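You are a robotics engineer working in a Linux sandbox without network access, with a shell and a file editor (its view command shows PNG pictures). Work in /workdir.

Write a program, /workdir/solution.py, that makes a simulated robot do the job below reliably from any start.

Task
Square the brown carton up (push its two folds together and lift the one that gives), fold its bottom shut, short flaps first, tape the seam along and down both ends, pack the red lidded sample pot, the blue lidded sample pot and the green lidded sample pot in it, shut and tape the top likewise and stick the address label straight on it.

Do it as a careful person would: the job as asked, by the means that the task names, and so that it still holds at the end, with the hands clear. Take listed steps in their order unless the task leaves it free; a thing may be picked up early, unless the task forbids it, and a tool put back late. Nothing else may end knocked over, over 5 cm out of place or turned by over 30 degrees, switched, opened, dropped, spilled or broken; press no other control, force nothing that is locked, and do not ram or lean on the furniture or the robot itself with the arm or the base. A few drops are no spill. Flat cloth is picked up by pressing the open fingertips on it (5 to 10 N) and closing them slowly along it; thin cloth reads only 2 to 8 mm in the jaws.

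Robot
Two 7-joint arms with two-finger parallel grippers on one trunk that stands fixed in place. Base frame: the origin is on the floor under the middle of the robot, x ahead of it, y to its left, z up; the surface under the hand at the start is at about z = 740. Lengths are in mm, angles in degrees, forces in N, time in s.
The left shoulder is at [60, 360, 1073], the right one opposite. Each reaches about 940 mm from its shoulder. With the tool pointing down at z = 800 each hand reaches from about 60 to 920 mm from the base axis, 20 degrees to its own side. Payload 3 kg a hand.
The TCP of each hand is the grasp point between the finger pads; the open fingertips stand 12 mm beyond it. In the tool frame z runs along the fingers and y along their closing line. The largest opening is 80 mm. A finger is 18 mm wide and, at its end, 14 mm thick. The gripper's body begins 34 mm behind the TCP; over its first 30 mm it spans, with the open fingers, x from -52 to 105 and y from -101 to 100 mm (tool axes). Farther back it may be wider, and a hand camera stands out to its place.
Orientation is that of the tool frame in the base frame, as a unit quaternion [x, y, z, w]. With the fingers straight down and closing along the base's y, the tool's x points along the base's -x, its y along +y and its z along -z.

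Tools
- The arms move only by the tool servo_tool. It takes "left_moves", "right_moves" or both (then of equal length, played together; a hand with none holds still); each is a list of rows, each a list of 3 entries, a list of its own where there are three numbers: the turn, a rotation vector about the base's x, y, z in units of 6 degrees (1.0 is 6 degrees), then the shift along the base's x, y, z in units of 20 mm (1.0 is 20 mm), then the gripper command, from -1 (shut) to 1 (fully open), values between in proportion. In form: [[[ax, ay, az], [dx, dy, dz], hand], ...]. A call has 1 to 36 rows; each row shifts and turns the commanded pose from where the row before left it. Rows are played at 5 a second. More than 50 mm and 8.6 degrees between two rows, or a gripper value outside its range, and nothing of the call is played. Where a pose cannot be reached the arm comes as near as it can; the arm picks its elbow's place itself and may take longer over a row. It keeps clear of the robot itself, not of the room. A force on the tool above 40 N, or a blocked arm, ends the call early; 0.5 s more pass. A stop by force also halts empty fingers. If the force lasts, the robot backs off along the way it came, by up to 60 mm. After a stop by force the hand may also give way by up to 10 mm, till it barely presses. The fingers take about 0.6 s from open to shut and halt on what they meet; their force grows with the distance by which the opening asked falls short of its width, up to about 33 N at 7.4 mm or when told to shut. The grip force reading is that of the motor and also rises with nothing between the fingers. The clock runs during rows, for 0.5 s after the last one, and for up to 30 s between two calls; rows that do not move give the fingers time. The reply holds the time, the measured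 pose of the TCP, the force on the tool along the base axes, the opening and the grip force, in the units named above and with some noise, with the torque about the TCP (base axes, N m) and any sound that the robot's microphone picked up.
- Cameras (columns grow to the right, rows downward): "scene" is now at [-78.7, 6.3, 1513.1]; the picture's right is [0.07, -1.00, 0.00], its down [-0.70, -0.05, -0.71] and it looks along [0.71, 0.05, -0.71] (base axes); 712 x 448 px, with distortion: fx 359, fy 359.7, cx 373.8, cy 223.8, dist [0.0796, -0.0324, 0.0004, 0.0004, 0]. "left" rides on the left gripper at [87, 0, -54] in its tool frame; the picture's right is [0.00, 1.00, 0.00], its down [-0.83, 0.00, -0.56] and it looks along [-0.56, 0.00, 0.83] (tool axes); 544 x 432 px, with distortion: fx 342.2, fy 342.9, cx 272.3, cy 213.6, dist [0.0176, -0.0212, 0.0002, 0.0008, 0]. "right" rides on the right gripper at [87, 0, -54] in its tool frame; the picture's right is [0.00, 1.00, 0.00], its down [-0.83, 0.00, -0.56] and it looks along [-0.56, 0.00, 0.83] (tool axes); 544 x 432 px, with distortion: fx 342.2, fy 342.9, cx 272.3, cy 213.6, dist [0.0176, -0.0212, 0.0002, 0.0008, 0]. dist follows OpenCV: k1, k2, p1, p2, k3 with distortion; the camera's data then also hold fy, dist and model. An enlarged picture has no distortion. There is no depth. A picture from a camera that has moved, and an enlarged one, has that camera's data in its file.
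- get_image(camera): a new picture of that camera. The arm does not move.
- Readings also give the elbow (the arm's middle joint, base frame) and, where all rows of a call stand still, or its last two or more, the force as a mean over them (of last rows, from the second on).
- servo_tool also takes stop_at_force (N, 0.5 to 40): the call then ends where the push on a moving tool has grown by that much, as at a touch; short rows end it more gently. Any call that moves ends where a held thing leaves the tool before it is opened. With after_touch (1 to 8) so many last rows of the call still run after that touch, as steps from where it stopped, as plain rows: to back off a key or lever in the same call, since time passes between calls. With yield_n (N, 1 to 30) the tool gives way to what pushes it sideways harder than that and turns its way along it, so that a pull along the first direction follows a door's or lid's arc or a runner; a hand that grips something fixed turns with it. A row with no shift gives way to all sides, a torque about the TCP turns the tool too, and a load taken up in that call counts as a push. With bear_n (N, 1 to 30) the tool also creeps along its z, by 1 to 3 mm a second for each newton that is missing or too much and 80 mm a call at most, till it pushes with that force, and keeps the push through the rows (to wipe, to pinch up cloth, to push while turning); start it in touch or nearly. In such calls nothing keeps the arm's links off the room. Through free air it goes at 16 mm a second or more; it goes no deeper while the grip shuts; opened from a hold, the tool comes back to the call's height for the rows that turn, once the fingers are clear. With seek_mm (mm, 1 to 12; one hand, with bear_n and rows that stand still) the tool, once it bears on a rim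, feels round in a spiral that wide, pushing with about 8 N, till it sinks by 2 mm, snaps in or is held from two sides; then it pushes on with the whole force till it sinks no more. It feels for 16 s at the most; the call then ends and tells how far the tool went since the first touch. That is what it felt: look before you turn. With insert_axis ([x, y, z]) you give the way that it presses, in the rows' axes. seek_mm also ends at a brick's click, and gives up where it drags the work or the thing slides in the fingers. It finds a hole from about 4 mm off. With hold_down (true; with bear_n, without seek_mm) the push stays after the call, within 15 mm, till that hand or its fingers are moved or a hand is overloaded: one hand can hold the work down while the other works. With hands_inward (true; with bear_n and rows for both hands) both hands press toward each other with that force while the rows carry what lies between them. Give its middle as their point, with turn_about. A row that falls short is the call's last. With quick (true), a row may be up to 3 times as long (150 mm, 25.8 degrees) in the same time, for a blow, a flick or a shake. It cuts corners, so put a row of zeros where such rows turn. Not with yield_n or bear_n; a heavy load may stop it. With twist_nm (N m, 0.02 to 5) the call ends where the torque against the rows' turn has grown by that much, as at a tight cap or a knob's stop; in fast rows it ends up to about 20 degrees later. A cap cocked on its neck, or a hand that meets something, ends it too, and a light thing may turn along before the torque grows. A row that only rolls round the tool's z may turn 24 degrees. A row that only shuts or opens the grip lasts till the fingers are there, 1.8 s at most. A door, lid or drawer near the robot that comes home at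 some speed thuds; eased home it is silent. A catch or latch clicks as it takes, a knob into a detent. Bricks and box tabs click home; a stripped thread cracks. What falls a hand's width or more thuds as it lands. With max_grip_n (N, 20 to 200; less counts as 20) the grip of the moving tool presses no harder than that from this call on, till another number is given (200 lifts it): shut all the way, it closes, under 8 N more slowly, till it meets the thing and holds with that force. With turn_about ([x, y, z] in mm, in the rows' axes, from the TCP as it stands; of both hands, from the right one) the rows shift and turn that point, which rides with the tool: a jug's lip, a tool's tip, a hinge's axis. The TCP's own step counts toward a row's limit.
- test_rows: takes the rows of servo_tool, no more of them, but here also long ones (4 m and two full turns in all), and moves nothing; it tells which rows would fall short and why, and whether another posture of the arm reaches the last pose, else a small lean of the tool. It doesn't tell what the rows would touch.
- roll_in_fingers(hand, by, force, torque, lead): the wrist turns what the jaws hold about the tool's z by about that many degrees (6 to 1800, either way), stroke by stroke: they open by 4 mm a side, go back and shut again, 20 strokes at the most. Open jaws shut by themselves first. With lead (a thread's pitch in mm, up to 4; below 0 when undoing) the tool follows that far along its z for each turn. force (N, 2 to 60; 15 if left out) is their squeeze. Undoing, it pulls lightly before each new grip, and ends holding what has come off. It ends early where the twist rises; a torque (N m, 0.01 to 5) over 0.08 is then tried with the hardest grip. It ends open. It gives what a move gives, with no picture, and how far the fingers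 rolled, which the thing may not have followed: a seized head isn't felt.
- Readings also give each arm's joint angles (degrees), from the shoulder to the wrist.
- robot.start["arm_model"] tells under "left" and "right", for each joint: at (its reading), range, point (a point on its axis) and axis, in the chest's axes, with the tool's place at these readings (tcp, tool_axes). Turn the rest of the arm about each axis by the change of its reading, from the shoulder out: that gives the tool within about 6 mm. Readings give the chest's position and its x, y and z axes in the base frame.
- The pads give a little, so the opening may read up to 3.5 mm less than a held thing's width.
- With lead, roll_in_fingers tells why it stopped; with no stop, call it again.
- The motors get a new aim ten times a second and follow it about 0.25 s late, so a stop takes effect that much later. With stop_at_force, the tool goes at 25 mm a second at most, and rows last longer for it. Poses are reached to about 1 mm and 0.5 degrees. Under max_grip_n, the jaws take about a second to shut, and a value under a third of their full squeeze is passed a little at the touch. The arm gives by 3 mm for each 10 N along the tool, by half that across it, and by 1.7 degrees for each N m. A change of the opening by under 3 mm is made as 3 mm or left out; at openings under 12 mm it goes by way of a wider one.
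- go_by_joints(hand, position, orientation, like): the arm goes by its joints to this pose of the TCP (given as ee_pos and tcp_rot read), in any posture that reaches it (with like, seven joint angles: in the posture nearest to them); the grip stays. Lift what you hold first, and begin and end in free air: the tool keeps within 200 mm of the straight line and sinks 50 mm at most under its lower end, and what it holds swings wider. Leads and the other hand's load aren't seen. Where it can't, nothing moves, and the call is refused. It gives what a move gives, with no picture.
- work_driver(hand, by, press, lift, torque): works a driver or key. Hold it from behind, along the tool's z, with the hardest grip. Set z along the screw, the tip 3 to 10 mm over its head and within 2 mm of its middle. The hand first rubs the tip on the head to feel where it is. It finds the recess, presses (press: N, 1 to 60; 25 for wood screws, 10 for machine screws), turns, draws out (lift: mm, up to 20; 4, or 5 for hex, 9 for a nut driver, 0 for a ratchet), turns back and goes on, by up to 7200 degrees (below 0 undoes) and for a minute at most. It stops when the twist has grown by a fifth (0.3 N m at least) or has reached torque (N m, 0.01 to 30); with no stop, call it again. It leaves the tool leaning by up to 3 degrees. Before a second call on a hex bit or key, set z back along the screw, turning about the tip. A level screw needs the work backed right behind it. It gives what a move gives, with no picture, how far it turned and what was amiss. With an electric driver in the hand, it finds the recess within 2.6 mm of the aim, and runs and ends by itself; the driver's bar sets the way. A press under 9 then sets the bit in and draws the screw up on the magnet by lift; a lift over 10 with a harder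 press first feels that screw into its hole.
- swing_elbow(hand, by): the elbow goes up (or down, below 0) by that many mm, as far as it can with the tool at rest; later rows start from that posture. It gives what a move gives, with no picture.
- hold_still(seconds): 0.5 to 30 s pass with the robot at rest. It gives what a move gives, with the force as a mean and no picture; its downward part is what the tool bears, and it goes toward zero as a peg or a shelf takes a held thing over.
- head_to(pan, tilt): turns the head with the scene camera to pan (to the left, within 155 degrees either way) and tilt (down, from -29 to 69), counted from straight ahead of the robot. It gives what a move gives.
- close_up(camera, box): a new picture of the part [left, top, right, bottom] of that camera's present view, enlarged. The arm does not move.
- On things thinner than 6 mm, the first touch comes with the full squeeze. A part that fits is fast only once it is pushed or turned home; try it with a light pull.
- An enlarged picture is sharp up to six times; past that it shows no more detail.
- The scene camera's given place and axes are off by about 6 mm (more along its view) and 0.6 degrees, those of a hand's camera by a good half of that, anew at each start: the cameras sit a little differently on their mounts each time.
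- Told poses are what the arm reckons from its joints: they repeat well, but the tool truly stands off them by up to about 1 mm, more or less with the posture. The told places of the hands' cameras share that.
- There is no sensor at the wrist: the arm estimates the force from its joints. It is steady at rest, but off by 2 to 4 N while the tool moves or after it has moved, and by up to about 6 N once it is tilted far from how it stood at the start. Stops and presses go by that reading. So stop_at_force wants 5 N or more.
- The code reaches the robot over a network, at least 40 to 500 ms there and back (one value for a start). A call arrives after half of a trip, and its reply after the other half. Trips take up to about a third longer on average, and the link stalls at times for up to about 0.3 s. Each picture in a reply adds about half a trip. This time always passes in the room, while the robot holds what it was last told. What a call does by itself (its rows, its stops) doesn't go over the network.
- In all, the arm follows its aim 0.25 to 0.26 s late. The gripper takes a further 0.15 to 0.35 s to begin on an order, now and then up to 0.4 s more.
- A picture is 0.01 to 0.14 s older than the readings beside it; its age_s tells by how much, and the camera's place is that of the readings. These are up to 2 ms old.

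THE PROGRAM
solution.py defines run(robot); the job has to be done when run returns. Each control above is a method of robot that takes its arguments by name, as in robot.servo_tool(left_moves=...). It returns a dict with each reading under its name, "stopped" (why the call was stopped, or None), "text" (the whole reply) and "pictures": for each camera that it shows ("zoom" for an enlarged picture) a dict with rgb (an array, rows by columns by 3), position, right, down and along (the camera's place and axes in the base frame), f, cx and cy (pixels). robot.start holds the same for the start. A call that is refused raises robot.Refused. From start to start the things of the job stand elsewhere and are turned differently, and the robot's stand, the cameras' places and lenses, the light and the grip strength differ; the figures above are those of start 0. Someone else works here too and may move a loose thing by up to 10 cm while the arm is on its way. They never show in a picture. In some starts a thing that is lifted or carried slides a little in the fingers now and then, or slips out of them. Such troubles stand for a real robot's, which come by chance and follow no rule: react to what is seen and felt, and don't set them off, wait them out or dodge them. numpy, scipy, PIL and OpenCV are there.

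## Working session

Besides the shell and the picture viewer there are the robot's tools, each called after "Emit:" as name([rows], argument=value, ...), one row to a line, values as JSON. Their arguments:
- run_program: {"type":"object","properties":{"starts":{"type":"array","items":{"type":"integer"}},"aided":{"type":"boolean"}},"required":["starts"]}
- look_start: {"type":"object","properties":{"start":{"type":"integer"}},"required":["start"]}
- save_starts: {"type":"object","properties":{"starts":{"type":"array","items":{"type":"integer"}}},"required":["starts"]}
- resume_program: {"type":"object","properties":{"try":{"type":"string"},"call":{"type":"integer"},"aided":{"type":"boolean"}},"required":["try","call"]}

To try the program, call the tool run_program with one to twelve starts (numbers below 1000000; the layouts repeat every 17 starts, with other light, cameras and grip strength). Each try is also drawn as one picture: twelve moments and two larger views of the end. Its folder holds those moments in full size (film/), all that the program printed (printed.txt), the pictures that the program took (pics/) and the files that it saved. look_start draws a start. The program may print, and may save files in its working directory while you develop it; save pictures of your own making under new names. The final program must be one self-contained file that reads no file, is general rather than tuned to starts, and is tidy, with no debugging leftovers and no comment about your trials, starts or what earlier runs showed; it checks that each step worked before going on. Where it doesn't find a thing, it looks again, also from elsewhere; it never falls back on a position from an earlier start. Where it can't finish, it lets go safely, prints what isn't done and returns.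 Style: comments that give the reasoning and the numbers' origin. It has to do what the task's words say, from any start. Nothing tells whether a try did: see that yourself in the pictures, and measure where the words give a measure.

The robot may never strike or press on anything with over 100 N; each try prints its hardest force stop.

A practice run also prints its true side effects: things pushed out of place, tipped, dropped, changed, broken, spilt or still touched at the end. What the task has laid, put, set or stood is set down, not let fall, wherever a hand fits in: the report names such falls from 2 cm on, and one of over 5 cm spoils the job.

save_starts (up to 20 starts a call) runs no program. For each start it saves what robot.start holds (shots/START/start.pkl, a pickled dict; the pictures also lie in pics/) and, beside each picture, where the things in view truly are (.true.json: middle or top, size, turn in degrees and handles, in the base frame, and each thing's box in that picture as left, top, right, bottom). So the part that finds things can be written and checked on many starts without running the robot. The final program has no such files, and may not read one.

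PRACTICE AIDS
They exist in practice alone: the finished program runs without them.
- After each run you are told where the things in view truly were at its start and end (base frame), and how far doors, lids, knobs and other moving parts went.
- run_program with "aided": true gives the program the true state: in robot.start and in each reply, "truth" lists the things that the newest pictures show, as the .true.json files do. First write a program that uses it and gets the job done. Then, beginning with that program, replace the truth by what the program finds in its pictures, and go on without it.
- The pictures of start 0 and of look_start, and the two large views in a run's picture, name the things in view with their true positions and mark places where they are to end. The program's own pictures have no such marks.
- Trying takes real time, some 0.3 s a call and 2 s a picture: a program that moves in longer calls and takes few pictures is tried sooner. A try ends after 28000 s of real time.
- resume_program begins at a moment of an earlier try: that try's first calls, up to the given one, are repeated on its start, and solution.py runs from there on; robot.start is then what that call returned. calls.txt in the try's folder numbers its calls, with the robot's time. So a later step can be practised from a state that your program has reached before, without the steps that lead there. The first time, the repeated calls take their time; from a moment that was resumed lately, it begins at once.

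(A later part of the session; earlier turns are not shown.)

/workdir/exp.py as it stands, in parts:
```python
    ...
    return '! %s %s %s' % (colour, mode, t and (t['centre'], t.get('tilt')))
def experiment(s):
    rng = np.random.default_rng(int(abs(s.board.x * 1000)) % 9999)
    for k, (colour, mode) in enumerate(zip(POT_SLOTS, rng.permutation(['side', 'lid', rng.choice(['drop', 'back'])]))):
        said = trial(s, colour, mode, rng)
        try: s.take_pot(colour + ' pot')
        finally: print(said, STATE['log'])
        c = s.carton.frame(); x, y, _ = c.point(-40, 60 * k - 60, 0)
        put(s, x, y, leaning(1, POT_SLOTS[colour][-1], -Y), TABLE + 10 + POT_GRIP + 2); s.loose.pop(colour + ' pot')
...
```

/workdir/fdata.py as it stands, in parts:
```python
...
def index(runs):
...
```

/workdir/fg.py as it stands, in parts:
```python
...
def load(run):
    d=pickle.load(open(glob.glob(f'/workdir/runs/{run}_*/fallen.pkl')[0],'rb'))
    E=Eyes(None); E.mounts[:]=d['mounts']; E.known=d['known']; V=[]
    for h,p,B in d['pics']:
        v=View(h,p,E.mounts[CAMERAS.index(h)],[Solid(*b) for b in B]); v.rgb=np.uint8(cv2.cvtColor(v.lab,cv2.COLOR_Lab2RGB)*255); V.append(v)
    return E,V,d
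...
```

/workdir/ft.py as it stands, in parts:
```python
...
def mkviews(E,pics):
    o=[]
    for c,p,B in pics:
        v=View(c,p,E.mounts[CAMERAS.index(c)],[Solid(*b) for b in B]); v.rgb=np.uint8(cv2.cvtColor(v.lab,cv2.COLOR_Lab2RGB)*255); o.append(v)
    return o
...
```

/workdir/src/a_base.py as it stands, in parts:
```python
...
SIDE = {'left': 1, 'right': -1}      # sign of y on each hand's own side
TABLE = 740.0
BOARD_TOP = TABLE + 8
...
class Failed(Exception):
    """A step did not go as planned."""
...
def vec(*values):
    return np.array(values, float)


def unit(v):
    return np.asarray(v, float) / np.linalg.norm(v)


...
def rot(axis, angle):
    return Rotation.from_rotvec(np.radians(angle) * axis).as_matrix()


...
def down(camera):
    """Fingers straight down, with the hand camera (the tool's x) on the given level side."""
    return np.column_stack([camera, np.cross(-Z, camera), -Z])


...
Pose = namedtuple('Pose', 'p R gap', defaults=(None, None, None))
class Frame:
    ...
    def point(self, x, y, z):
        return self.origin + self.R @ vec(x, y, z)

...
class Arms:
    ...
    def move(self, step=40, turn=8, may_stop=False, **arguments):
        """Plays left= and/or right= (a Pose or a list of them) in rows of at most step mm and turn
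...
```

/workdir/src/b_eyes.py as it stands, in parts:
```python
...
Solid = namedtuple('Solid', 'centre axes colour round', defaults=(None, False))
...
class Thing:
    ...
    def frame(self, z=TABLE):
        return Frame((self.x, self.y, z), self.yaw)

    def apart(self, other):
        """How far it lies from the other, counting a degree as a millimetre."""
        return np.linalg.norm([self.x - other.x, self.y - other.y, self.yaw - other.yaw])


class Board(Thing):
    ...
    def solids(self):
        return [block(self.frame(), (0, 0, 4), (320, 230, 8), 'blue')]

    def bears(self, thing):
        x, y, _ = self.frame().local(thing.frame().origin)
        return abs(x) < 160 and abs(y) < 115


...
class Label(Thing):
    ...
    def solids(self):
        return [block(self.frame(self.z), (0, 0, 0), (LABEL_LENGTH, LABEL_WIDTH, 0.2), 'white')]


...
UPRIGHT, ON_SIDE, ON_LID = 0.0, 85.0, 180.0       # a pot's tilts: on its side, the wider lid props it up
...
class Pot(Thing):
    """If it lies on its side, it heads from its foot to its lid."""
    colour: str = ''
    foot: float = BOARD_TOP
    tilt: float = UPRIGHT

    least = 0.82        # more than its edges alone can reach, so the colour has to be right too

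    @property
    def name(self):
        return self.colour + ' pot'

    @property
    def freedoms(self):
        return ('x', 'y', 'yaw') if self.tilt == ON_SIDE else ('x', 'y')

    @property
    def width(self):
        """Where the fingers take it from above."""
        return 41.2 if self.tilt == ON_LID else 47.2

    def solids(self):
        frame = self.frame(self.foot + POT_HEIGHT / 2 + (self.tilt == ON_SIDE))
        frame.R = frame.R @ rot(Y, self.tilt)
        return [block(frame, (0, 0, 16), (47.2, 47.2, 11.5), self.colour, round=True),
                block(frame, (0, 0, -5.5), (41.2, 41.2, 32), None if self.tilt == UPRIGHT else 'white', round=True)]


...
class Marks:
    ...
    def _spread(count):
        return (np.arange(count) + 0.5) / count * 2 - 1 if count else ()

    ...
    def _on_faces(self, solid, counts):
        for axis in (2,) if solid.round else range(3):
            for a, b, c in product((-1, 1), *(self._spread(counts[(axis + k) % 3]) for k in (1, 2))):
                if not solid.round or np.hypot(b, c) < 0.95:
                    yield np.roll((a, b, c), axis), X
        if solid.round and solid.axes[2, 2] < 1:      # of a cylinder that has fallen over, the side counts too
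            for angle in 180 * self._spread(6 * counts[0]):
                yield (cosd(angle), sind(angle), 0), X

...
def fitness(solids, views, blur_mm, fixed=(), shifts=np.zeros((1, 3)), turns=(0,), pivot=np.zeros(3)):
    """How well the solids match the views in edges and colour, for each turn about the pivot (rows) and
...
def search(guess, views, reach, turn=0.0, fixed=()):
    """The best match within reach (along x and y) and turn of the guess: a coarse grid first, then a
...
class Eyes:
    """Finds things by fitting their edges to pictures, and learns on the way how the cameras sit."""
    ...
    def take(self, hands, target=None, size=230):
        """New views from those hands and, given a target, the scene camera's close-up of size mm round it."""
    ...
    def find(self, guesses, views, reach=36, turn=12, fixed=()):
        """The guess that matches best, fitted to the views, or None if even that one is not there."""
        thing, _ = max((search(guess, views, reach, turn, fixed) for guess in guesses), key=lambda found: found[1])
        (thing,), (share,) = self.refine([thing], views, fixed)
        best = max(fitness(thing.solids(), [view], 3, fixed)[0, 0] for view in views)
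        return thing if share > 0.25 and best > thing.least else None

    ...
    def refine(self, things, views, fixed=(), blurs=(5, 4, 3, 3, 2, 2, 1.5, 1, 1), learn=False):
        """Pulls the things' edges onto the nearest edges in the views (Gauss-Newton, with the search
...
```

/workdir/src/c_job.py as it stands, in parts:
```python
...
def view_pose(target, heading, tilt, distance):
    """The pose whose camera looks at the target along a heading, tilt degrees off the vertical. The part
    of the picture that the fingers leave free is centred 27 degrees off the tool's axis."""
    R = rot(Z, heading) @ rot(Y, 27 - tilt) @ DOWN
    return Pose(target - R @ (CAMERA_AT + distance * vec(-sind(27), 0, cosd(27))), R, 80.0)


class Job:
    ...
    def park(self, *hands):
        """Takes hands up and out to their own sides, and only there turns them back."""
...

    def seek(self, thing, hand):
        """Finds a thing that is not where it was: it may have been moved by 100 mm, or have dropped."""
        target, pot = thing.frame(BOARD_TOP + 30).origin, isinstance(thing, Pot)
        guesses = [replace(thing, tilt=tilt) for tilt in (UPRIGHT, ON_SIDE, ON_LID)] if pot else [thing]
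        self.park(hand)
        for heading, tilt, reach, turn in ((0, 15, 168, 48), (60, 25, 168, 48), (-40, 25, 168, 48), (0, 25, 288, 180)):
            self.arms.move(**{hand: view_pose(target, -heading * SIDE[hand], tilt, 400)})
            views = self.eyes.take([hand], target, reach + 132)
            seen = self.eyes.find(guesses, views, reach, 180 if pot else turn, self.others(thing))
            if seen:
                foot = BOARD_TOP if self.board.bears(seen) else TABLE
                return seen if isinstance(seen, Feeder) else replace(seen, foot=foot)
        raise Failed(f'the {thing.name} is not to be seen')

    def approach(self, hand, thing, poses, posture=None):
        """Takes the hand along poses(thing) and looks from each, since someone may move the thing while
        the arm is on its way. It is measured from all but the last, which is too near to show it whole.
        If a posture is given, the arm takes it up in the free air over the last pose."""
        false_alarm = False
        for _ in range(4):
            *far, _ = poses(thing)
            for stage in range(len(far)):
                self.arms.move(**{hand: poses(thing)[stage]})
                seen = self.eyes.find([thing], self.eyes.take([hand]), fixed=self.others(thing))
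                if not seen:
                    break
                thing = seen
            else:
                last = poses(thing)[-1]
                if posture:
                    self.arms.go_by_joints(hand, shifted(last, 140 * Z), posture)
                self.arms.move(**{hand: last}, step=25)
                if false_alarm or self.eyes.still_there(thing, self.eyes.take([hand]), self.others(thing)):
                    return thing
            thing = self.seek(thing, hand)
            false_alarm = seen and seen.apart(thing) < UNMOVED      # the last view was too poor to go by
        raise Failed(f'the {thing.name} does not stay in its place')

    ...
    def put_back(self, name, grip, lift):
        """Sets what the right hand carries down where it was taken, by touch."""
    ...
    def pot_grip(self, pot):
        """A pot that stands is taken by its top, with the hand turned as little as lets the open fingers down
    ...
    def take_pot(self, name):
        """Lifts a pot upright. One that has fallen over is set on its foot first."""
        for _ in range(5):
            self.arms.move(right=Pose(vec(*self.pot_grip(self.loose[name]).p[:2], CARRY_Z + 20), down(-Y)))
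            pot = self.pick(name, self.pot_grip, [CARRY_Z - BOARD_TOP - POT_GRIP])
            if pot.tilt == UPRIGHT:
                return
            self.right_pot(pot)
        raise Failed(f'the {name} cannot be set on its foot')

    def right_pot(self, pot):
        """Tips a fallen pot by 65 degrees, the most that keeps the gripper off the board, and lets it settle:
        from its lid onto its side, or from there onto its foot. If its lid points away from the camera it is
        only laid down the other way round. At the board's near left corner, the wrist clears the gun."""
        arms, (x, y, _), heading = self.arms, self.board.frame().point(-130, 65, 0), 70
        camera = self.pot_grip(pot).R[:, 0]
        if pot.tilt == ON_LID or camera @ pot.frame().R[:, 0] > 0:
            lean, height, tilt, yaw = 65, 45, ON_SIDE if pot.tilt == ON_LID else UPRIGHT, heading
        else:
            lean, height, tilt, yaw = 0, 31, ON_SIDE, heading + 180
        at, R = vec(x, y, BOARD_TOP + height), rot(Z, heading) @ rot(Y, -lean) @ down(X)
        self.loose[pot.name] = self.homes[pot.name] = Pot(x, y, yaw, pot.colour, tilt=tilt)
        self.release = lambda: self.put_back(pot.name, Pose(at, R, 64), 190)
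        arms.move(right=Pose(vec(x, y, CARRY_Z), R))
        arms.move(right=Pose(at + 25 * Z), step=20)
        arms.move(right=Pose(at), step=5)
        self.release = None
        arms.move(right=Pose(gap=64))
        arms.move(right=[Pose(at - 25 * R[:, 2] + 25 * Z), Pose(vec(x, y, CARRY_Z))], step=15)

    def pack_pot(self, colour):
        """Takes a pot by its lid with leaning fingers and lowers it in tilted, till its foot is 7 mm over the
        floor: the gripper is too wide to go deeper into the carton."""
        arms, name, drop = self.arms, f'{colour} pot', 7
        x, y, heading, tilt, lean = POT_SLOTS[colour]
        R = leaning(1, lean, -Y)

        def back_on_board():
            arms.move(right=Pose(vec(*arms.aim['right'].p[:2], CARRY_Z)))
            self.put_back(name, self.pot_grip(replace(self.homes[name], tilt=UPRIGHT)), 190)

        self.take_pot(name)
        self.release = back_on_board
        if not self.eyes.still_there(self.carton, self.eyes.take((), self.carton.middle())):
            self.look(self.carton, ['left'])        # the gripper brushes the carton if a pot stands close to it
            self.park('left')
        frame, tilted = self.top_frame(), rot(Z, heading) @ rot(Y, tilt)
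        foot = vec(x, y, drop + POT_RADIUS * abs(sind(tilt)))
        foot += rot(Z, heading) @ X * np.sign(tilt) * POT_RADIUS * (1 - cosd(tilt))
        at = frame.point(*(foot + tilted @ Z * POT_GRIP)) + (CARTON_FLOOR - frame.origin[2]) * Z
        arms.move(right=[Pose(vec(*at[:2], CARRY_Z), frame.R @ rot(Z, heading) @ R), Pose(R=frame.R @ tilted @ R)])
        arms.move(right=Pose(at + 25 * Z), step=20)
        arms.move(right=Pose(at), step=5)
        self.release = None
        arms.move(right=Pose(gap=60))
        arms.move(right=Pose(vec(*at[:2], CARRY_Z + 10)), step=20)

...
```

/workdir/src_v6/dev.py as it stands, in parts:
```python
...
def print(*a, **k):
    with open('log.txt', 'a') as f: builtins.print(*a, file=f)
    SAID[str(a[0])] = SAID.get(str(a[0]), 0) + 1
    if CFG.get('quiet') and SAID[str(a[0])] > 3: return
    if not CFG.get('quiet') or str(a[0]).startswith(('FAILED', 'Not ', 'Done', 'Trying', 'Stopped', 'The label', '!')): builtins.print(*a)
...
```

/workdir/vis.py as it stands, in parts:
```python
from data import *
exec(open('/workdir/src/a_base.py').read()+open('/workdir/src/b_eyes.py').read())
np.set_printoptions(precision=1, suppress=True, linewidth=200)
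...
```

Emit:
run_program(starts=[1,2,4,5,7,9], aided=true)

```text
start 1: the program ran to its end; ended at 76 s after 43 calls; force stops 0; side effects: wc red on the floor; wc red was dropped, not set down; red lidded sample pot was let fall 74 cm into its place; picture: runs/144_start1/film.png
truly, at the start (base frame, mm): brown carton middle [714.0, 65.0, 742.0], turned -94.0 degrees; red lidded sample pot middle [594.0, -214.0, 770.0], turned -96.0 degrees; brown carton inside top [665.0, 68.0, 813.0], turned -94.0 degrees; blue lidded sample pot middle [673.0, -222.0, 770.0], turned -96.0 degrees; green lidded sample pot middle [752.0, -230.0, 770.0], turned -96.0 degrees; address label middle [689.0, 310.0, 823.0], turned -83.0 degrees; brown carton left bottom flap middle [629.0, 101.0, 748.0], turned to 0.0 degrees (shut 90.0, open 0.0); label feeder middle [722.0, 314.0, 785.0], turned -83.0 degrees; brown carton front bottom flap middle [623.0, 71.0, 742.0], turned to 0.0 degrees (shut 90.0, open 0.0); brown carton left wall middle [716.0, 95.0, 748.0], turned to 2.0 degrees (shut 90.0, open 0.0); label board middle [706.0, 312.0, 744.0], turned -83.0 degrees; red tape gun middle [698.0, -350.0, 777.0], turned -6.0 degrees; brown carton left top flap middle [803.0, 89.0, 748.0], turned to 0.0 degrees (shut 90.0, open 0.0); sample board middle [709.0, -311.0, 744.0], turned -96.0 degrees; brown carton front top flap middle [805.0, 58.0, 742.0], turned to 0.0 degrees (shut 90.0, open 0.0); brown carton right wall middle [702.0, -105.0, 744.0], turned to 2.0 degrees (shut 90.0, open 0.0)
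truly, at the end (base frame, mm): red lidded sample pot middle [214.0, -160.0, 21.0], turned 45.0 degrees; brown carton inside top [665.0, 68.0, 813.0], turned -94.0 degrees; blue lidded sample pot middle [673.0, -222.0, 770.0], turned -96.0 degrees; green lidded sample pot middle [752.0, -230.0, 770.0], turned -96.0 degrees; address label middle [689.0, 310.0, 823.0], turned -83.0 degrees; label feeder middle [722.0, 314.0, 785.0], turned -83.0 degrees; red tape gun middle [698.0, -350.0, 777.0], turned -6.0 degrees; sample board middle [709.0, -311.0, 744.0], turned -96.0 degrees; label board middle [706.0, 312.0, 744.0], turned -83.0 degrees; brown carton right bottom flap middle [615.0, -99.0, 744.0], turned to -0.0 degrees (shut 90.0, open 0.0); brown carton back bottom flap middle [613.0, -68.0, 751.0], turned to 0.0 degrees (shut 90.0, open 0.0); brown carton right wall middle [702.0, -105.0, 744.0], turned to 2.0 degrees (shut 90.0, open 0.0); brown carton left bottom flap middle [629.0, 101.0, 748.0], turned to 0.0 degrees (shut 90.0, open 0.0); brown carton back wall middle [704.0, -75.0, 751.0], turned to 178.0 degrees (shut 90.0, open 0.0)
truly, parts that move: brown carton left bottom flap turns from 90 (shut) to 0 (open) degrees: 0 at the start, 0 to 0 on the way, 0 at the end; brown carton front bottom flap turns from 90 (shut) to 0 (open) degrees: 0 at the start, 0 to 0 on the way, 0 at the end; brown carton left wall turns from 90 (shut) to 0 (open) degrees: 2 at the start, 2 to 2 on the way, 2 at the end; brown carton left top flap turns from 90 (shut) to 0 (open) degrees: 0 at the start, 0 to 0 on the way, 0 at the end; brown carton front top flap turns from 90 (shut) to 0 (open) degrees: 0 at the start, 0 to 0 on the way, 0 at the end; brown carton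 right wall turns from 90 (shut) to 0 (open) degrees: 2 at the start, 2 to 2 on the way, 2 at the end; brown carton right bottom flap turns from 90 (shut) to 0 (open) degrees: -0 at the start, -0 to -0 on the way, -0 at the end; brown carton back bottom flap turns from 90 (shut) to 0 (open) degrees: 0 at the start, 0 to 0 on the way, 0 at the end
!   heard 28 ('put', 29)  thud
! red drop ([608.0, -234.0, 770.0], 0) []
! SHORT 40 ('put', 27) ['ach, approached as far as the arm can: row 5 (row 5: the arm would meet the other arm; short by 35.0 mm and 2.0 degrees)'] [5.4, 30.2, 16.2, 86.5, -0.3, 62.4, -75.5] [22.0, 27.9, 10.6, 92.1, -20.9, 74.8, -41.8]
!   heard 41 ('park', 924)  thud, thud
FAILED 1 (Failed(OutOfReach('a pose was out of reach')), [898, 50])

start 2: the program ran to its end; ended at 113 s after 62 calls; force stops 0; side effects: wc red was dropped, not set down; red lidded sample pot was let fall 29 cm into its place; picture: runs/144_start2/film.png
truly, at the start (base frame, mm): brown carton middle [674.0, 77.0, 742.0], turned -83.0 degrees; red lidded sample pot middle [582.0, -216.0, 770.0], turned -93.0 degrees; brown carton inside top [624.0, 71.0, 813.0], turned -83.0 degrees; blue lidded sample pot middle [662.0, -220.0, 770.0], turned -93.0 degrees; green lidded sample pot middle [741.0, -224.0, 770.0], turned -93.0 degrees; address label middle [712.0, 337.0, 823.0], turned -101.0 degrees; red tape gun middle [694.0, -347.0, 777.0], turned -3.0 degrees; sample board middle [703.0, -308.0, 744.0], turned -93.0 degrees; brown carton left bottom flap middle [583.0, 97.0, 748.0], turned to 0.0 degrees (shut 90.0, open 0.0); label feeder middle [745.0, 331.0, 785.0], turned -101.0 degrees; brown carton left wall middle [670.0, 107.0, 748.0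], turned to 2.0 degrees (shut 90.0, open 0.0); brown carton front bottom flap middle [583.0, 66.0, 742.0], turned to 0.0 degrees (shut 90.0, open 0.0); brown carton right bottom flap middle [607.0, -102.0, 744.0], turned to -0.0 degrees (shut 90.0, open 0.0); brown carton back bottom flap middle [600.0, -73.0, 751.0], turned to 0.0 degrees (shut 90.0, open 0.0); label board middle [729.0, 334.0, 744.0], turned -101.0 degrees; brown carton right wall middle [694.0, -92.0, 744.0], turned to 2.0 degrees (shut 90.0, open 0.0)
truly, at the end (base frame, mm): brown carton middle [674.0, 77.0, 742.0], turned -83.0 degrees; red lidded sample pot middle [571.0, -235.0, 770.0], turned -129.0 degrees; brown carton inside top [624.0, 71.0, 813.0], turned -83.0 degrees; blue lidded sample pot middle [662.0, -220.0, 770.0], turned -93.0 degrees; green lidded sample pot middle [740.0, -224.0, 770.0], turned -93.0 degrees; address label middle [712.0, 337.0, 823.0], turned -101.0 degrees; red tape gun middle [693.0, -347.0, 777.0], turned -3.0 degrees; label feeder middle [745.0, 331.0, 785.0], turned -101.0 degrees; sample board middle [703.0, -308.0, 744.0], turned -93.0 degrees; label board middle [729.0, 334.0, 744.0], turned -101.0 degrees; brown carton right bottom flap middle [607.0, -102.0, 744.0], turned to -0.0 degrees (shut 90.0, open 0.0); brown carton back bottom flap middle [600.0, -73.0, 751.0], turned to 0.0 degrees (shut 90.0, open 0.0); brown carton right wall middle [694.0, -92.0, 744.0], turned to 2.0 degrees (shut 90.0, open 0.0); brown carton left bottom flap middle [583.0, 97.0, 748.0], turned to 0.0 degrees (shut 90.0, open 0.0); brown carton left wall middle [670.0, 107.0, 748.0], turned to 2.0 degrees (shut 90.0, open 0.0); brown carton back wall middle [690.0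, -62.0, 751.0], turned to 178.0 degrees (shut 90.0, open 0.0)
truly, parts that move: brown carton left bottom flap turns from 90 (shut) to 0 (open) degrees: 0 at the start, 0 to 0 on the way, 0 at the end; brown carton left wall turns from 90 (shut) to 0 (open) degrees: 2 at the start, 2 to 2 on the way, 2 at the end; brown carton front bottom flap turns from 90 (shut) to 0 (open) degrees: 0 at the start, 0 to 0 on the way, 0 at the end; brown carton right bottom flap turns from 90 (shut) to 0 (open) degrees: -0 at the start, -0 to -0 on the way, -0 at the end; brown carton back bottom flap turns from 90 (shut) to 0 (open) degrees: 0 at the start, 0 to 0 on the way, 0 at the end; brown carton right wall turns from 90 (shut) to 0 (open) degrees: 2 at the start, 2 to 2 on the way, 2 at the end; brown carton back wall turns from 90 (shut) to 0 (open) degrees: 178 at the start, 178 to 178 on the way, 178 at the end; brown carton left top flap turns from 90 (shut) to 0 (open) degrees: 0 at the start, 0 to 0 on the way, 0 at the end
!   heard 28 ('put', 29)  thud
! not found approach red pot [ 577.2 -224.9 0. ] err [-25.8 47.1 0. ] <<< q 0.14 best 0.21
! red drop ([603.0, -272.0, 771.0], 85) ['seek', '85/-109']
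! SHORT 59 ('put', 27) ['ach, approached as far as the arm can: row 5 (row 5: the arm would meet the other arm; short by 31.0 mm and 0.0 degrees)'] [7.7, 24.5, 12.3, 94.8, 3.0, 59.2, -77.8] [18.3, 21.7, 16.8, 102.4, -24.1, 70.3, -44.7]
!   heard 60 ('park', 924)  thud
FAILED 1 (Failed(OutOfReach('a pose was out of reach')), [898, 50])

start 4: the program ran to its end; ended at 239 s after 105 calls; force stops 0; side effects: wc red was dropped, not set down; red lidded sample pot was let fall 29 cm into its place; picture: runs/144_start4/film.png
truly, at the start (base frame, mm): brown carton middle [710.0, 177.0, 742.0], turned -90.0 degrees; red lidded sample pot middle [577.0, -132.0, 770.0], turned -89.0 degrees; brown carton inside top [660.0, 176.0, 813.0], turned -90.0 degrees; blue lidded sample pot middle [657.0, -130.0, 770.0], turned -89.0 degrees; green lidded sample pot middle [737.0, -129.0, 770.0], turned -89.0 degrees; address label middle [690.0, 437.0, 823.0], turned -89.0 degrees; label feeder middle [723.0, 438.0, 785.0], turned -89.0 degrees; label board middle [707.0, 437.0, 744.0], turned -89.0 degrees; brown carton left bottom flap middle [622.0, 206.0, 748.0], turned to 0.0 degrees (shut 90.0, open 0.0); red tape gun middle [698.0, -254.0, 777.0], turned 1.0 degrees; brown carton left wall middle [710.0, 207.0, 748.0], turned to 2.0 degrees (shut 90.0, open 0.0); brown carton front bottom flap middle [619.0, 176.0, 742.0], turned to 0.0 degrees (shut 90.0, open 0.0); brown carton right bottom flap middle [623.0, 6.0, 744.0], turned to -0.0 degrees (shut 90.0, open 0.0); sample board middle [704.0, -214.0, 744.0], turned -89.0 degrees; brown carton back bottom flap middle [619.0, 36.0, 751.0], turned to 0.0 degrees (shut 90.0, open 0.0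); brown carton right wall middle [711.0, 6.0, 744.0], turned to 2.0 degrees (shut 90.0, open 0.0)
truly, at the end (base frame, mm): red lidded sample pot middle [570.0, -194.0, 770.0], turned -103.0 degrees; brown carton inside top [660.0, 176.0, 813.0], turned -90.0 degrees; blue lidded sample pot middle [657.0, -130.0, 770.0], turned -89.0 degrees; green lidded sample pot middle [737.0, -129.0, 770.0], turned -89.0 degrees; address label middle [690.0, 437.0, 823.0], turned -89.0 degrees; label feeder middle [723.0, 438.0, 785.0], turned -89.0 degrees; red tape gun middle [698.0, -254.0, 777.0], turned 1.0 degrees; label board middle [707.0, 437.0, 744.0], turned -89.0 degrees; brown carton left bottom flap middle [622.0, 206.0, 748.0], turned to 0.0 degrees (shut 90.0, open 0.0); sample board middle [704.0, -214.0, 745.0], turned -89.0 degrees; brown carton front bottom flap middle [619.0, 176.0, 742.0], turned to 0.0 degrees (shut 90.0, open 0.0); brown carton left wall middle [710.0, 207.0, 748.0], turned to 2.0 degrees (shut 90.0, open 0.0); brown carton left top flap middle [797.0, 207.0, 748.0], turned to 0.0 degrees (shut 90.0, open 0.0)
truly, parts that move: brown carton left bottom flap turns from 90 (shut) to 0 (open) degrees: 0 at the start, 0 to 0 on the way, 0 at the end; brown carton left wall turns from 90 (shut) to 0 (open) degrees: 2 at the start, 2 to 2 on the way, 2 at the end; brown carton front bottom flap turns from 90 (shut) to 0 (open) degrees: 0 at the start, 0 to 0 on the way, 0 at the end; brown carton right bottom flap turns from 90 (shut) to 0 (open) degrees: -0 at the start, -0 to -0 on the way, -0 at the end; brown carton back bottom flap turns from 90 (shut) to 0 (open) degrees: 0 at the start, 0 to 0 on the way, 0 at the end; brown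 carton right wall turns from 90 (shut) to 0 (open) degrees: 2 at the start, 2 to 2 on the way, 2 at the end; brown carton left top flap turns from 90 (shut) to 0 (open) degrees: 0 at the start, 0 to 0 on the way, 0 at the end; brown carton back wall turns from 90 (shut) to 0 (open) degrees: 178 at the start, 178 to 178 on the way, 178 at the end
! not found approach red pot [ 614.2 -155.8 0. ] err [-7.8 46.2 0. ] <<< q 0.07 best 0.16
! gone red pot [ 620.8 -199.3 0. ] err [-1.2 2.7 0. ] q 0.28 d 1.1
! red lid ([622.0, -202.0, 770.0], 180) ['seek', 'seek', '180/0', '85/70']
! SHORT 101 ('put', 27) ['ach, approached as far as the arm can: row 5 (row 5: the arm would meet the other arm; short by 17.0 mm and 0.0 degrees)'] [-1.1, 24.1, 12.1, 95.1, 3.7, 60.6, -86.9] [68.5, 38.5, -39.4, 84.7, 6.8, 75.3, -59.0]
!   heard 102 ('park', 924)  thud
FAILED 1 (Failed(OutOfReach('a pose was out of reach')), [898, 50])

start 5: the program ran to its end; ended at 174 s after 87 calls; force stops 0; side effects: wc red was dropped, not set down; red lidded sample pot was let fall 27 cm into its place; picture: runs/144_start5/film.png
truly, at the start (base frame, mm): brown carton middle [716.0, 56.0, 742.0], turned -89.0 degrees; red lidded sample pot middle [574.0, -235.0, 770.0], turned -88.0 degrees; brown carton inside top [667.0, 55.0, 813.0], turned -89.0 degrees; blue lidded sample pot middle [653.0, -232.0, 770.0], turned -88.0 degrees; green lidded sample pot middle [733.0, -229.0, 770.0], turned -88.0 degrees; address label middle [649.0, 270.0, 823.0], turned -73.0 degrees; label feeder middle [681.0, 279.0, 785.0], turned -73.0 degrees; brown carton left bottom flap middle [629.0, 84.0, 748.0], turned to 0.0 degrees (shut 90.0, open 0.0); label board middle [665.0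, 275.0, 744.0], turned -73.0 degrees; brown carton front bottom flap middle [625.0, 54.0, 742.0], turned to 0.0 degrees (shut 90.0, open 0.0); brown carton left wall middle [716.0, 86.0, 748.0], turned to 2.0 degrees (shut 90.0, open 0.0); red tape gun middle [696.0, -355.0, 777.0], turned 2.0 degrees; brown carton right bottom flap middle [631.0, -116.0, 744.0], turned to -0.0 degrees (shut 90.0, open 0.0); brown carton back bottom flap middle [627.0, -86.0, 751.0], turned to 0.0 degrees (shut 90.0, open 0.0); sample board middle [702.0, -315.0, 744.0], turned -88.0 degrees; brown carton left top flap middle [804.0, 87.0, 748.0], turned to 0.0 degrees (shut 90.0, open 0.0)
truly, at the end (base frame, mm): brown carton middle [716.0, 56.0, 742.0], turned -89.0 degrees; red lidded sample pot middle [572.0, -229.0, 770.0], turned -74.0 degrees; brown carton inside top [667.0, 55.0, 813.0], turned -89.0 degrees; blue lidded sample pot middle [653.0, -232.0, 770.0], turned -88.0 degrees; green lidded sample pot middle [733.0, -229.0, 770.0], turned -88.0 degrees; address label middle [649.0, 270.0, 823.0], turned -73.0 degrees; label feeder middle [681.0, 279.0, 785.0], turned -73.0 degrees; red tape gun middle [696.0, -355.0, 777.0], turned 2.0 degrees; sample board middle [702.0, -315.0, 745.0], turned -88.0 degrees; label board middle [665.0, 275.0, 744.0], turned -73.0 degrees; brown carton right bottom flap middle [631.0, -116.0, 744.0], turned to -0.0 degrees (shut 90.0, open 0.0); brown carton back bottom flap middle [627.0, -86.0, 751.0], turned to 0.0 degrees (shut 90.0, open 0.0); brown carton right wall middle [719.0, -115.0, 744.0], turned to 2.0 degrees (shut 90.0, open 0.0); brown carton back wall middle [718.0, -84.0, 751.0], turned to 178.0 degrees (shut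 90.0, open 0.0)
truly, parts that move: brown carton left bottom flap turns from 90 (shut) to 0 (open) degrees: 0 at the start, 0 to 0 on the way, 0 at the end; brown carton front bottom flap turns from 90 (shut) to 0 (open) degrees: 0 at the start, 0 to 0 on the way, 0 at the end; brown carton left wall turns from 90 (shut) to 0 (open) degrees: 2 at the start, 2 to 2 on the way, 2 at the end; brown carton right bottom flap turns from 90 (shut) to 0 (open) degrees: -0 at the start, -0 to -0 on the way, -0 at the end; brown carton back bottom flap turns from 90 (shut) to 0 (open) degrees: 0 at the start, 0 to 0 on the way, 0 at the end; brown carton left top flap turns from 90 (shut) to 0 (open) degrees: 0 at the start, 0 to 0 on the way, 0 at the end; brown carton right wall turns from 90 (shut) to 0 (open) degrees: 2 at the start, 2 to 2 on the way, 2 at the end; brown carton back wall turns from 90 (shut) to 0 (open) degrees: 178 at the start, 178 to 178 on the way, 178 at the end
! not found approach red pot [ 585.2 -260.2 0. ] err [-18.8 51.8 0. ] <<< q 0.07 best 0.13
! red back ([604.0, -312.0, 771.0], 85) ['seek', '85/-50', '85/247']
! SHORT 83 ('put', 27) ['each, approached as far as the arm can: row 5 (row 5: the arm would meet the other arm; short by 5.0 mm and 0.0 degrees)'] [7.2, 31.1, 14.8, 84.8, 0.1, 62.7, -75.1] [160.2, -41.1, -115.6, 97.7, -51.0, 84.2, -31.6]
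!   heard 84 ('park', 924)  thud
FAILED 1 (Failed(OutOfReach('a pose was out of reach')), [898, 50])

start 7: the program ran to its end; ended at 166 s after 74 calls; force stops 0; side effects: wc red was dropped, not set down; red lidded sample pot was let fall 27 cm into its place; picture: runs/144_start7/film.png
truly, at the start (base frame, mm): brown carton middle [726.0, 122.0, 742.0], turned -110.0 degrees; red lidded sample pot middle [592.0, -167.0, 770.0], turned -96.0 degrees; brown carton inside top [680.0, 138.0, 813.0], turned -110.0 degrees; blue lidded sample pot middle [672.0, -175.0, 770.0], turned -96.0 degrees; green lidded sample pot middle [751.0, -182.0, 770.0], turned -96.0 degrees; address label middle [698.0, 365.0, 823.0], turned -72.0 degrees; red tape gun middle [698.0, -302.0, 777.0], turned -5.0 degrees; sample board middle [708.0, -263.0, 744.0], turned -96.0 degrees; label feeder middle [729.0, 375.0, 785.0], turned -72.0 degrees; brown carton right wall middle [669.0, -39.0, 744.0], turned to 2.0 degrees (shut 90.0, open 0.0); brown carton left bottom flap middle [654.0, 180.0, 748.0], turned to 0.0 degrees (shut 90.0, open 0.0); brown carton right top flap middle [752.0, -68.0, 744.0], turned to -0.0 degrees (shut 90.0, open 0.0); label board middle [714.0, 370.0, 744.0], turned -72.0 degrees; brown carton back wall middle [680.0, -10.0, 751.0], turned to 178.0 degrees (shut 90.0, open 0.0); brown carton front bottom flap middle [640.0, 152.0, 742.0], turned to 0.0 degrees (shut 90.0, open 0.0); brown carton back top flap middle [766.0, -40.0, 751.0], turned to 0.0 degrees (shut 90.0, open 0.0)
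truly, at the end (base frame, mm): brown carton middle [726.0, 122.0, 742.0], turned -110.0 degrees; red lidded sample pot middle [566.0, -216.0, 770.0], turned -141.0 degrees; brown carton inside top [680.0, 138.0, 813.0], turned -110.0 degrees; blue lidded sample pot middle [672.0, -175.0, 770.0], turned -96.0 degrees; green lidded sample pot middle [751.0, -182.0, 770.0], turned -95.0 degrees; address label middle [698.0, 365.0, 823.0], turned -72.0 degrees; label feeder middle [729.0, 375.0, 785.0], turned -72.0 degrees; red tape gun middle [698.0, -302.0, 777.0], turned -5.0 degrees; label board middle [714.0, 370.0, 744.0], turned -72.0 degrees; sample board middle [709.0, -264.0, 744.0], turned -96.0 degrees; brown carton left bottom flap middle [654.0, 180.0, 748.0], turned to 0.0 degrees (shut 90.0, open 0.0); brown carton front bottom flap middle [640.0, 152.0, 742.0], turned to 0.0 degrees (shut 90.0, open 0.0); brown carton left wall middle [736.0, 150.0, 748.0], turned to 2.0 degrees (shut 90.0, open 0.0)
truly, parts that move: brown carton right wall turns from 90 (shut) to 0 (open) degrees: 2 at the start, 2 to 2 on the way, 2 at the end; brown carton left bottom flap turns from 90 (shut) to 0 (open) degrees: 0 at the start, 0 to 0 on the way, 0 at the end; brown carton right top flap turns from 90 (shut) to 0 (open) degrees: -0 at the start, -0 to -0 on the way, -0 at the end; brown carton back wall turns from 90 (shut) to 0 (open) degrees: 178 at the start, 178 to 178 on the way, 178 at the end; brown carton front bottom flap turns from 90 (shut) to 0 (open) degrees: 0 at the start, 0 to 0 on the way, 0 at the end; brown carton back top flap turns from 90 (shut) to 0 (open) degrees: 0 at the start, 0 to 0 on the way, 0 at the end; brown carton left wall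 turns from 90 (shut) to 0 (open) degrees: 2 at the start, 2 to 2 on the way, 2 at the end; brown carton right bottom flap turns from 90 (shut) to 0 (open) degrees: -0 at the start, -0 to -0 on the way, -0 at the end
! not found approach red pot [ 598.9 -201.8 0. ] err [18.9 40.2 0. ] <<< q 0.17 best 0.16
! red side ([580.0, -242.0, 771.0], 85) ['seek', '85/57']
! SHORT 70 ('put', 27) ['ach, approached as far as the arm can: row 5 (row 5: the arm would meet the other arm; short by 24.0 mm and 0.0 degrees)'] [1.2, 26.0, 14.6, 92.6, 1.7, 60.9, -81.6] [72.6, 41.5, -49.8, 87.7, 13.5, 73.4, -66.8]
!   heard 71 ('park', 924)  thud
FAILED 1 (Failed(OutOfReach('a pose was out of reach')), [898, 50])

start 9: the program ran to its end; ended at 240 s after 97 calls; force stops 0; side effects: wc red was dropped, not set down; red lidded sample pot was let fall 28 cm into its place; picture: runs/144_start9/film.png
truly, at the start (base frame, mm): brown carton middle [698.0, 63.0, 742.0], turned -86.0 degrees; red lidded sample pot middle [574.0, -222.0, 770.0], turned -86.0 degrees; brown carton inside top [648.0, 60.0, 813.0], turned -86.0 degrees; blue lidded sample pot middle [653.0, -217.0, 770.0], turned -86.0 degrees; green lidded sample pot middle [733.0, -212.0, 770.0], turned -86.0 degrees; address label middle [684.0, 302.0, 823.0], turned -88.0 degrees; label feeder middle [717.0, 303.0, 785.0], turned -88.0 degrees; brown carton left bottom flap middle [608.0, 88.0, 748.0], turned to 0.0 degrees (shut 90.0, open 0.0); label board middle [701.0, 303.0, 744.0], turned -88.0 degrees; brown carton front bottom flap middle [606.0, 58.0, 742.0], turned to 0.0 degrees (shut 90.0, open 0.0); brown carton left wall middle [696.0, 93.0, 748.0], turned to 2.0 degrees (shut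 90.0, open 0.0); red tape gun middle [700.0, -339.0, 777.0], turned 4.0 degrees; brown carton left top flap middle [783.0, 99.0, 748.0], turned to 0.0 degrees (shut 90.0, open 0.0); sample board middle [704.0, -299.0, 744.0], turned -86.0 degrees; brown carton front top flap middle [789.0, 69.0, 742.0], turned to 0.0 degrees (shut 90.0, open 0.0); brown carton back bottom flap middle [615.0, -82.0, 751.0], turned to 0.0 degrees (shut 90.0, open 0.0)
truly, at the end (base frame, mm): brown carton middle [698.0, 63.0, 742.0], turned -86.0 degrees; red lidded sample pot middle [565.0, -236.0, 770.0], turned -53.0 degrees; brown carton inside top [648.0, 60.0, 813.0], turned -86.0 degrees; blue lidded sample pot middle [654.0, -217.0, 770.0], turned -86.0 degrees; green lidded sample pot middle [733.0, -212.0, 770.0], turned -86.0 degrees; address label middle [684.0, 302.0, 823.0], turned -88.0 degrees; red tape gun middle [699.0, -339.0, 778.0], turned 4.0 degrees; label feeder middle [717.0, 303.0, 785.0], turned -88.0 degrees; sample board middle [704.0, -299.0, 745.0], turned -86.0 degrees; label board middle [701.0, 303.0, 744.0], turned -88.0 degrees; brown carton right bottom flap middle [621.0, -112.0, 744.0], turned to -0.0 degrees (shut 90.0, open 0.0); brown carton back bottom flap middle [615.0, -82.0, 751.0], turned to 0.0 degrees (shut 90.0, open 0.0); brown carton right wall middle [708.0, -107.0, 744.0], turned to 2.0 degrees (shut 90.0, open 0.0); brown carton back wall middle [706.0, -76.0, 751.0], turned to 178.0 degrees (shut 90.0, open 0.0); brown carton left bottom flap middle [608.0, 88.0, 748.0], turned to 0.0 degrees (shut 90.0, open 0.0)
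truly, parts that move: brown carton left bottom flap turns from 90 (shut) to 0 (open) degrees: 0 at the start, 0 to 0 on the way, 0 at the end; brown carton front bottom flap turns from 90 (shut) to 0 (open) degrees: 0 at the start, 0 to 0 on the way, 0 at the end; brown carton left wall turns from 90 (shut) to 0 (open) degrees: 2 at the start, 2 to 2 on the way, 2 at the end; brown carton left top flap turns from 90 (shut) to 0 (open) degrees: 0 at the start, 0 to 0 on the way, 0 at the end; brown carton front top flap turns from 90 (shut) to 0 (open) degrees: 0 at the start, 0 to 0 on the way, 0 at the end; brown carton back bottom flap turns from 90 (shut) to 0 (open) degrees: 0 at the start, 0 to 0 on the way, 0 at the end; brown carton right bottom flap turns from 90 (shut) to 0 (open) degrees: -0 at the start, -0 to -0 on the way, -0 at the end; brown carton right wall turns from 90 (shut) to 0 (open) degrees: 2 at the start, 2 to 2 on the way, 2 at the end
! not found approach red pot [ 569.1 -255.7 0. ] err [-16.9 47.3 0. ] <<< q 0.13 best 0.19
! red lid ([586.0, -303.0, 770.0], 180) ['seek', '180/0', '85/71']
! SHORT 93 ('put', 27) ['ach, approached as far as the arm can: row 5 (row 5: the arm would meet the other arm; short by 26.0 mm and 0.0 degrees)'] [4.3, 28.1, 17.4, 90.1, -0.3, 60.7, -75.1] [48.2, 22.0, -18.0, 102.5, -11.4, 67.4, -53.8]
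!   heard 94 ('park', 924)  thud
FAILED 1 (Failed(OutOfReach('a pose was out of reach')), [898, 50])
```

```bash
cd /workdir; sed -i "s/^def experiment(s):/def experiment(s):\n    s.park()/" exp.py; cat > ft2.py <<'EOF'
from ft import *
import sys
for f in sorted(sum((glob.glob('runs/%s*/fallen.pkl'%r) for r in sys.argv[1:]),[])):
    out=[]
    for d in pickle.load(open(f,'rb')):
        E=Eyes(None); E.mounts[:]=d['mounts']; E.known=d['known']; V=mkviews(E,d['pics']); fixed=[Solid(*b) for b in d['fixed']]; pot=Pot(**d['pot']); t=d['true']
        tt=t and t.get('tilt',0); err=lambda g:np.hypot(g.x-t['centre'][0],g.y-t['centre'][1]) if t else -1
        if d['kind']=='still':
            if pot.tilt:
                (g,),(sh,)=E.refine([pot],V,fixed); out.append('still%d q%.2f d%.1f'%(pot.tilt,sh,g.apart(pot)))
        elif d['reach']==36:
            if pot.tilt or tt:
                g,sc=search(pot,V,36,12,fixed); (g,),(sh,)=E.refine([g],V,fixed); out.append('near%d/%s q%.2f f%.2f e%.1f'%(pot.tilt,tt,sh,fitness(g.solids(),V,3,fixed)[0,0],err(g)))
        else:
            o=[]
            for tilt in (UPRIGHT,ON_SIDE,ON_LID):
                g,sc=search(replace(pot,tilt=tilt),V,d['reach'],180,fixed); (g,),(sh,)=E.refine([g],V,fixed)
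                o.append('%ss%.2f q%.2f f%s e%.0f'%('*'*(abs(tilt-(tt or 0))<20),sc,sh,'/'.join('%.2f'%fitness(g.solids(),[v],3,fixed)[0,0] for v in V),err(g)))
            out.append('SEEK %s ['%pot.colour+' | '.join(o)+']')
    print(f[5:-11],'; '.join(out))
EOF
python3 ft2.py 144
```

```text
144_start1 
144_start2 near0/85 q0.14 f0.21 e53.7; SEEK red [s0.68 q0.81 f0.68/0.71 e145 | *s0.84 q0.55 f0.69/0.87 e7 | s0.39 q0.28 f0.56/0.61 e78]; near85/85 q0.72 f1.12 e1.5; still85 q0.65 d1.9
144_start4 near0/180 q0.07 f0.16 e46.9; SEEK red [s0.61 q0.65 f0.65/0.69 e79 | s0.56 q0.24 f0.64/0.62 e43 | *s0.76 q0.55 f0.88/1.04 e2]; near180/180 q0.40 f0.87 e1.9; still180 q0.28 d1.1; SEEK red [s0.68 q0.67 f0.68/0.69 e79 | s0.50 q0.21 f0.41/0.55 e44 | *s0.73 q0.52 f0.88/1.03 e2]; near180/180 q0.42 f0.87 e2.1; near85/85 q0.71 f1.10 e2.8; still85 q0.57 d0.8
144_start5 near0/85 q0.07 f0.13 e55.1; SEEK red [s0.65 q0.69 f0.65/0.68 e93 | *s0.79 q0.58 f0.88/0.85 e0 | s0.41 q0.25 f0.56/0.58 e9]; near85/85 q0.50 f0.86 e0.8; still85 q0.41 d0.7; near85/85 q0.62 f0.95 e1.0; still85 q0.80 d1.5
144_start7 near0/85 q0.17 f0.16 e44.4; SEEK red [s0.66 q0.76 f0.61/0.74 e179 | *s0.73 q0.48 f0.89/0.87 e1 | s0.41 q0.26 f0.63/0.59 e116]; near85/85 q0.73 f1.09 e2.7; still85 q0.64 d1.4
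144_start9 near0/180 q0.13 f0.19 e50.2; SEEK red [s0.69 q0.78 f0.73/0.70 e173 | s0.51 q0.19 f0.31/0.51 e57 | *s0.77 q0.58 f0.92/0.99 e0]; near180/180 q0.47 f0.91 e2.1; still180 q0.40 d0.6; near85/85 q0.69 f1.04 e1.6; still85 q0.71 d0.5
```

```bash
cd /workdir; python3 - <<'EOF'
p='src/b_eyes.py'; s=open(p).read()
s=s.replace("""        if solid.round and solid.axes[2, 2] < 1:      # of a cylinder that has fallen over, the side counts too
            for angle in 180 * self._spread(6 * counts[0]):
""","""        if solid.round and counts[2] and unit(solid.axes[:, 2]) @ Z < 0.5:      # fallen over, so its side counts too
            for angle in 180 * self._spread(6 * counts[0]):
""")
s=s.replace("""    least = 0.82        # more than its edges alone can reach, so the colour has to be right too

""","""    @property
    def least(self):
        \"\"\"More than its edges alone can reach, so the colours have to be right too. Fallen over, it shows less lid.\"\"\"
        return 0.82 if self.tilt == UPRIGHT else 0.74

""")
open(p,'w').write(s)
p='src/c_job.py'; s=open(p).read()
old=s[s.index("    def seek(self, thing, hand):"):s.index("    def approach(self")]
new='''    def seek(self, thing, hand):
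        """Finds a thing that is not where it was: it may have been moved by 100 mm, or have dropped."""
        eyes, target, others, fallen = self.eyes, thing.frame(BOARD_TOP + 30).origin, self.others(thing), None
        if isinstance(thing, Pot):
            thing, *fallen = (replace(thing, tilt=tilt) for tilt in (UPRIGHT, ON_SIDE, ON_LID))
        self.park(hand)
        for heading, tilt, reach, turn in ((0, 15, 168, 48), (60, 25, 168, 48), (-40, 25, 168, 48), (0, 25, 288, 180)):
            self.arms.move(**{hand: view_pose(target, -heading * SIDE[hand], tilt, 400)})
            views = eyes.take([hand], target, reach + 132)
            seen = eyes.find([thing], views, reach, turn, others)
            if not seen and fallen:
                seen = eyes.find(fallen, views, reach, 180, others)
            if seen:
                foot = BOARD_TOP if self.board.bears(seen) else TABLE
                return seen if isinstance(seen, Feeder) else replace(seen, foot=foot)
        raise Failed(f'the {thing.name} is not to be seen')

'''
s=s.replace(old,new)
old=s[s.index("    def right_pot(self, pot):"):s.index("    def pack_pot(self")]
new='''    def right_pot(self, pot):
        """Tips a fallen pot by 65 degrees, the most that keeps the gripper off the board, and lets it settle:
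        from its lid onto its side, or from there onto its foot. If its lid points away from the camera it is
        only laid down the other way round. At the board's near left corner, the wrist clears the gun."""
        (x, y, _), heading = self.board.frame().point(-130, 65, 0), 70
        if pot.tilt == ON_LID or self.pot_grip(pot).R[:, 0] @ pot.frame().R[:, 0] > 0:
            lean, height, tilt, yaw = 65, 43, ON_SIDE if pot.tilt == ON_LID else UPRIGHT, heading
        else:
            lean, height, tilt, yaw = 0, 30, ON_SIDE, heading + 180
        pose = Pose(vec(x, y, BOARD_TOP + height), rot(Z, heading) @ rot(Y, -lean) @ down(X), 64)
        self.loose[pot.name] = Pot(x, y, yaw, pot.colour, tilt=tilt)
        self.put_back(pot.name, pose, 190)

'''
s=s.replace(old,new)
s=s.replace("self.pot_grip(replace(self.homes[name], tilt=UPRIGHT))","self.pot_grip(self.loose[name])")
open(p,'w').write(s)
EOF
sed -i 's/record(.find., s, guesses\[0\], views, reach, fixed, o); return o/len(guesses) == 1 and record("find", s, guesses[0], views, reach, fixed, o); return o/' exp.py
python3 ft2.py 144; ./mk quiet exp=1 tries=1
```

```text
144_start1 
144_start2 near0/85 q0.14 f0.21 e53.7; SEEK red [s0.68 q0.81 f0.68/0.71 e145 | *s0.85 q0.55 f0.70/0.86 e7 | s0.39 q0.28 f0.56/0.61 e78]; near85/85 q0.72 f1.11 e1.5; still85 q0.65 d1.9
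144_start4 near0/180 q0.07 f0.16 e46.9; SEEK red [s0.61 q0.65 f0.65/0.69 e79 | s0.51 q0.24 f0.63/0.62 e43 | *s0.76 q0.55 f0.88/1.04 e2]; near180/180 q0.40 f0.87 e1.9; still180 q0.28 d1.1; SEEK red [s0.68 q0.67 f0.68/0.69 e79 | s0.45 q0.21 f0.48/0.51 e44 | *s0.73 q0.52 f0.88/1.03 e2]; near180/180 q0.42 f0.87 e2.1; near85/85 q0.71 f1.10 e2.8; still85 q0.57 d0.8
144_start5 near0/85 q0.07 f0.13 e55.1; SEEK red [s0.65 q0.69 f0.65/0.68 e93 | *s0.82 q0.58 f0.91/0.89 e0 | s0.41 q0.25 f0.56/0.58 e9]; near85/85 q0.50 f0.90 e0.8; still85 q0.41 d0.7; near85/85 q0.62 f0.97 e1.0; still85 q0.80 d1.5
144_start7 near0/85 q0.17 f0.16 e44.4; SEEK red [s0.66 q0.76 f0.61/0.74 e179 | *s0.77 q0.48 f0.93/0.90 e1 | s0.41 q0.26 f0.63/0.59 e116]; near85/85 q0.73 f1.09 e2.7; still85 q0.64 d1.4
144_start9 near0/180 q0.13 f0.19 e50.2; SEEK red [s0.69 q0.78 f0.73/0.70 e173 | s0.46 q0.26 f0.50/0.69 e10 | *s0.77 q0.58 f0.92/0.99 e0]; near180/180 q0.47 f0.91 e2.1; still180 q0.40 d0.6; near85/85 q0.69 f1.05 e1.6; still85 q0.71 d0.5
```

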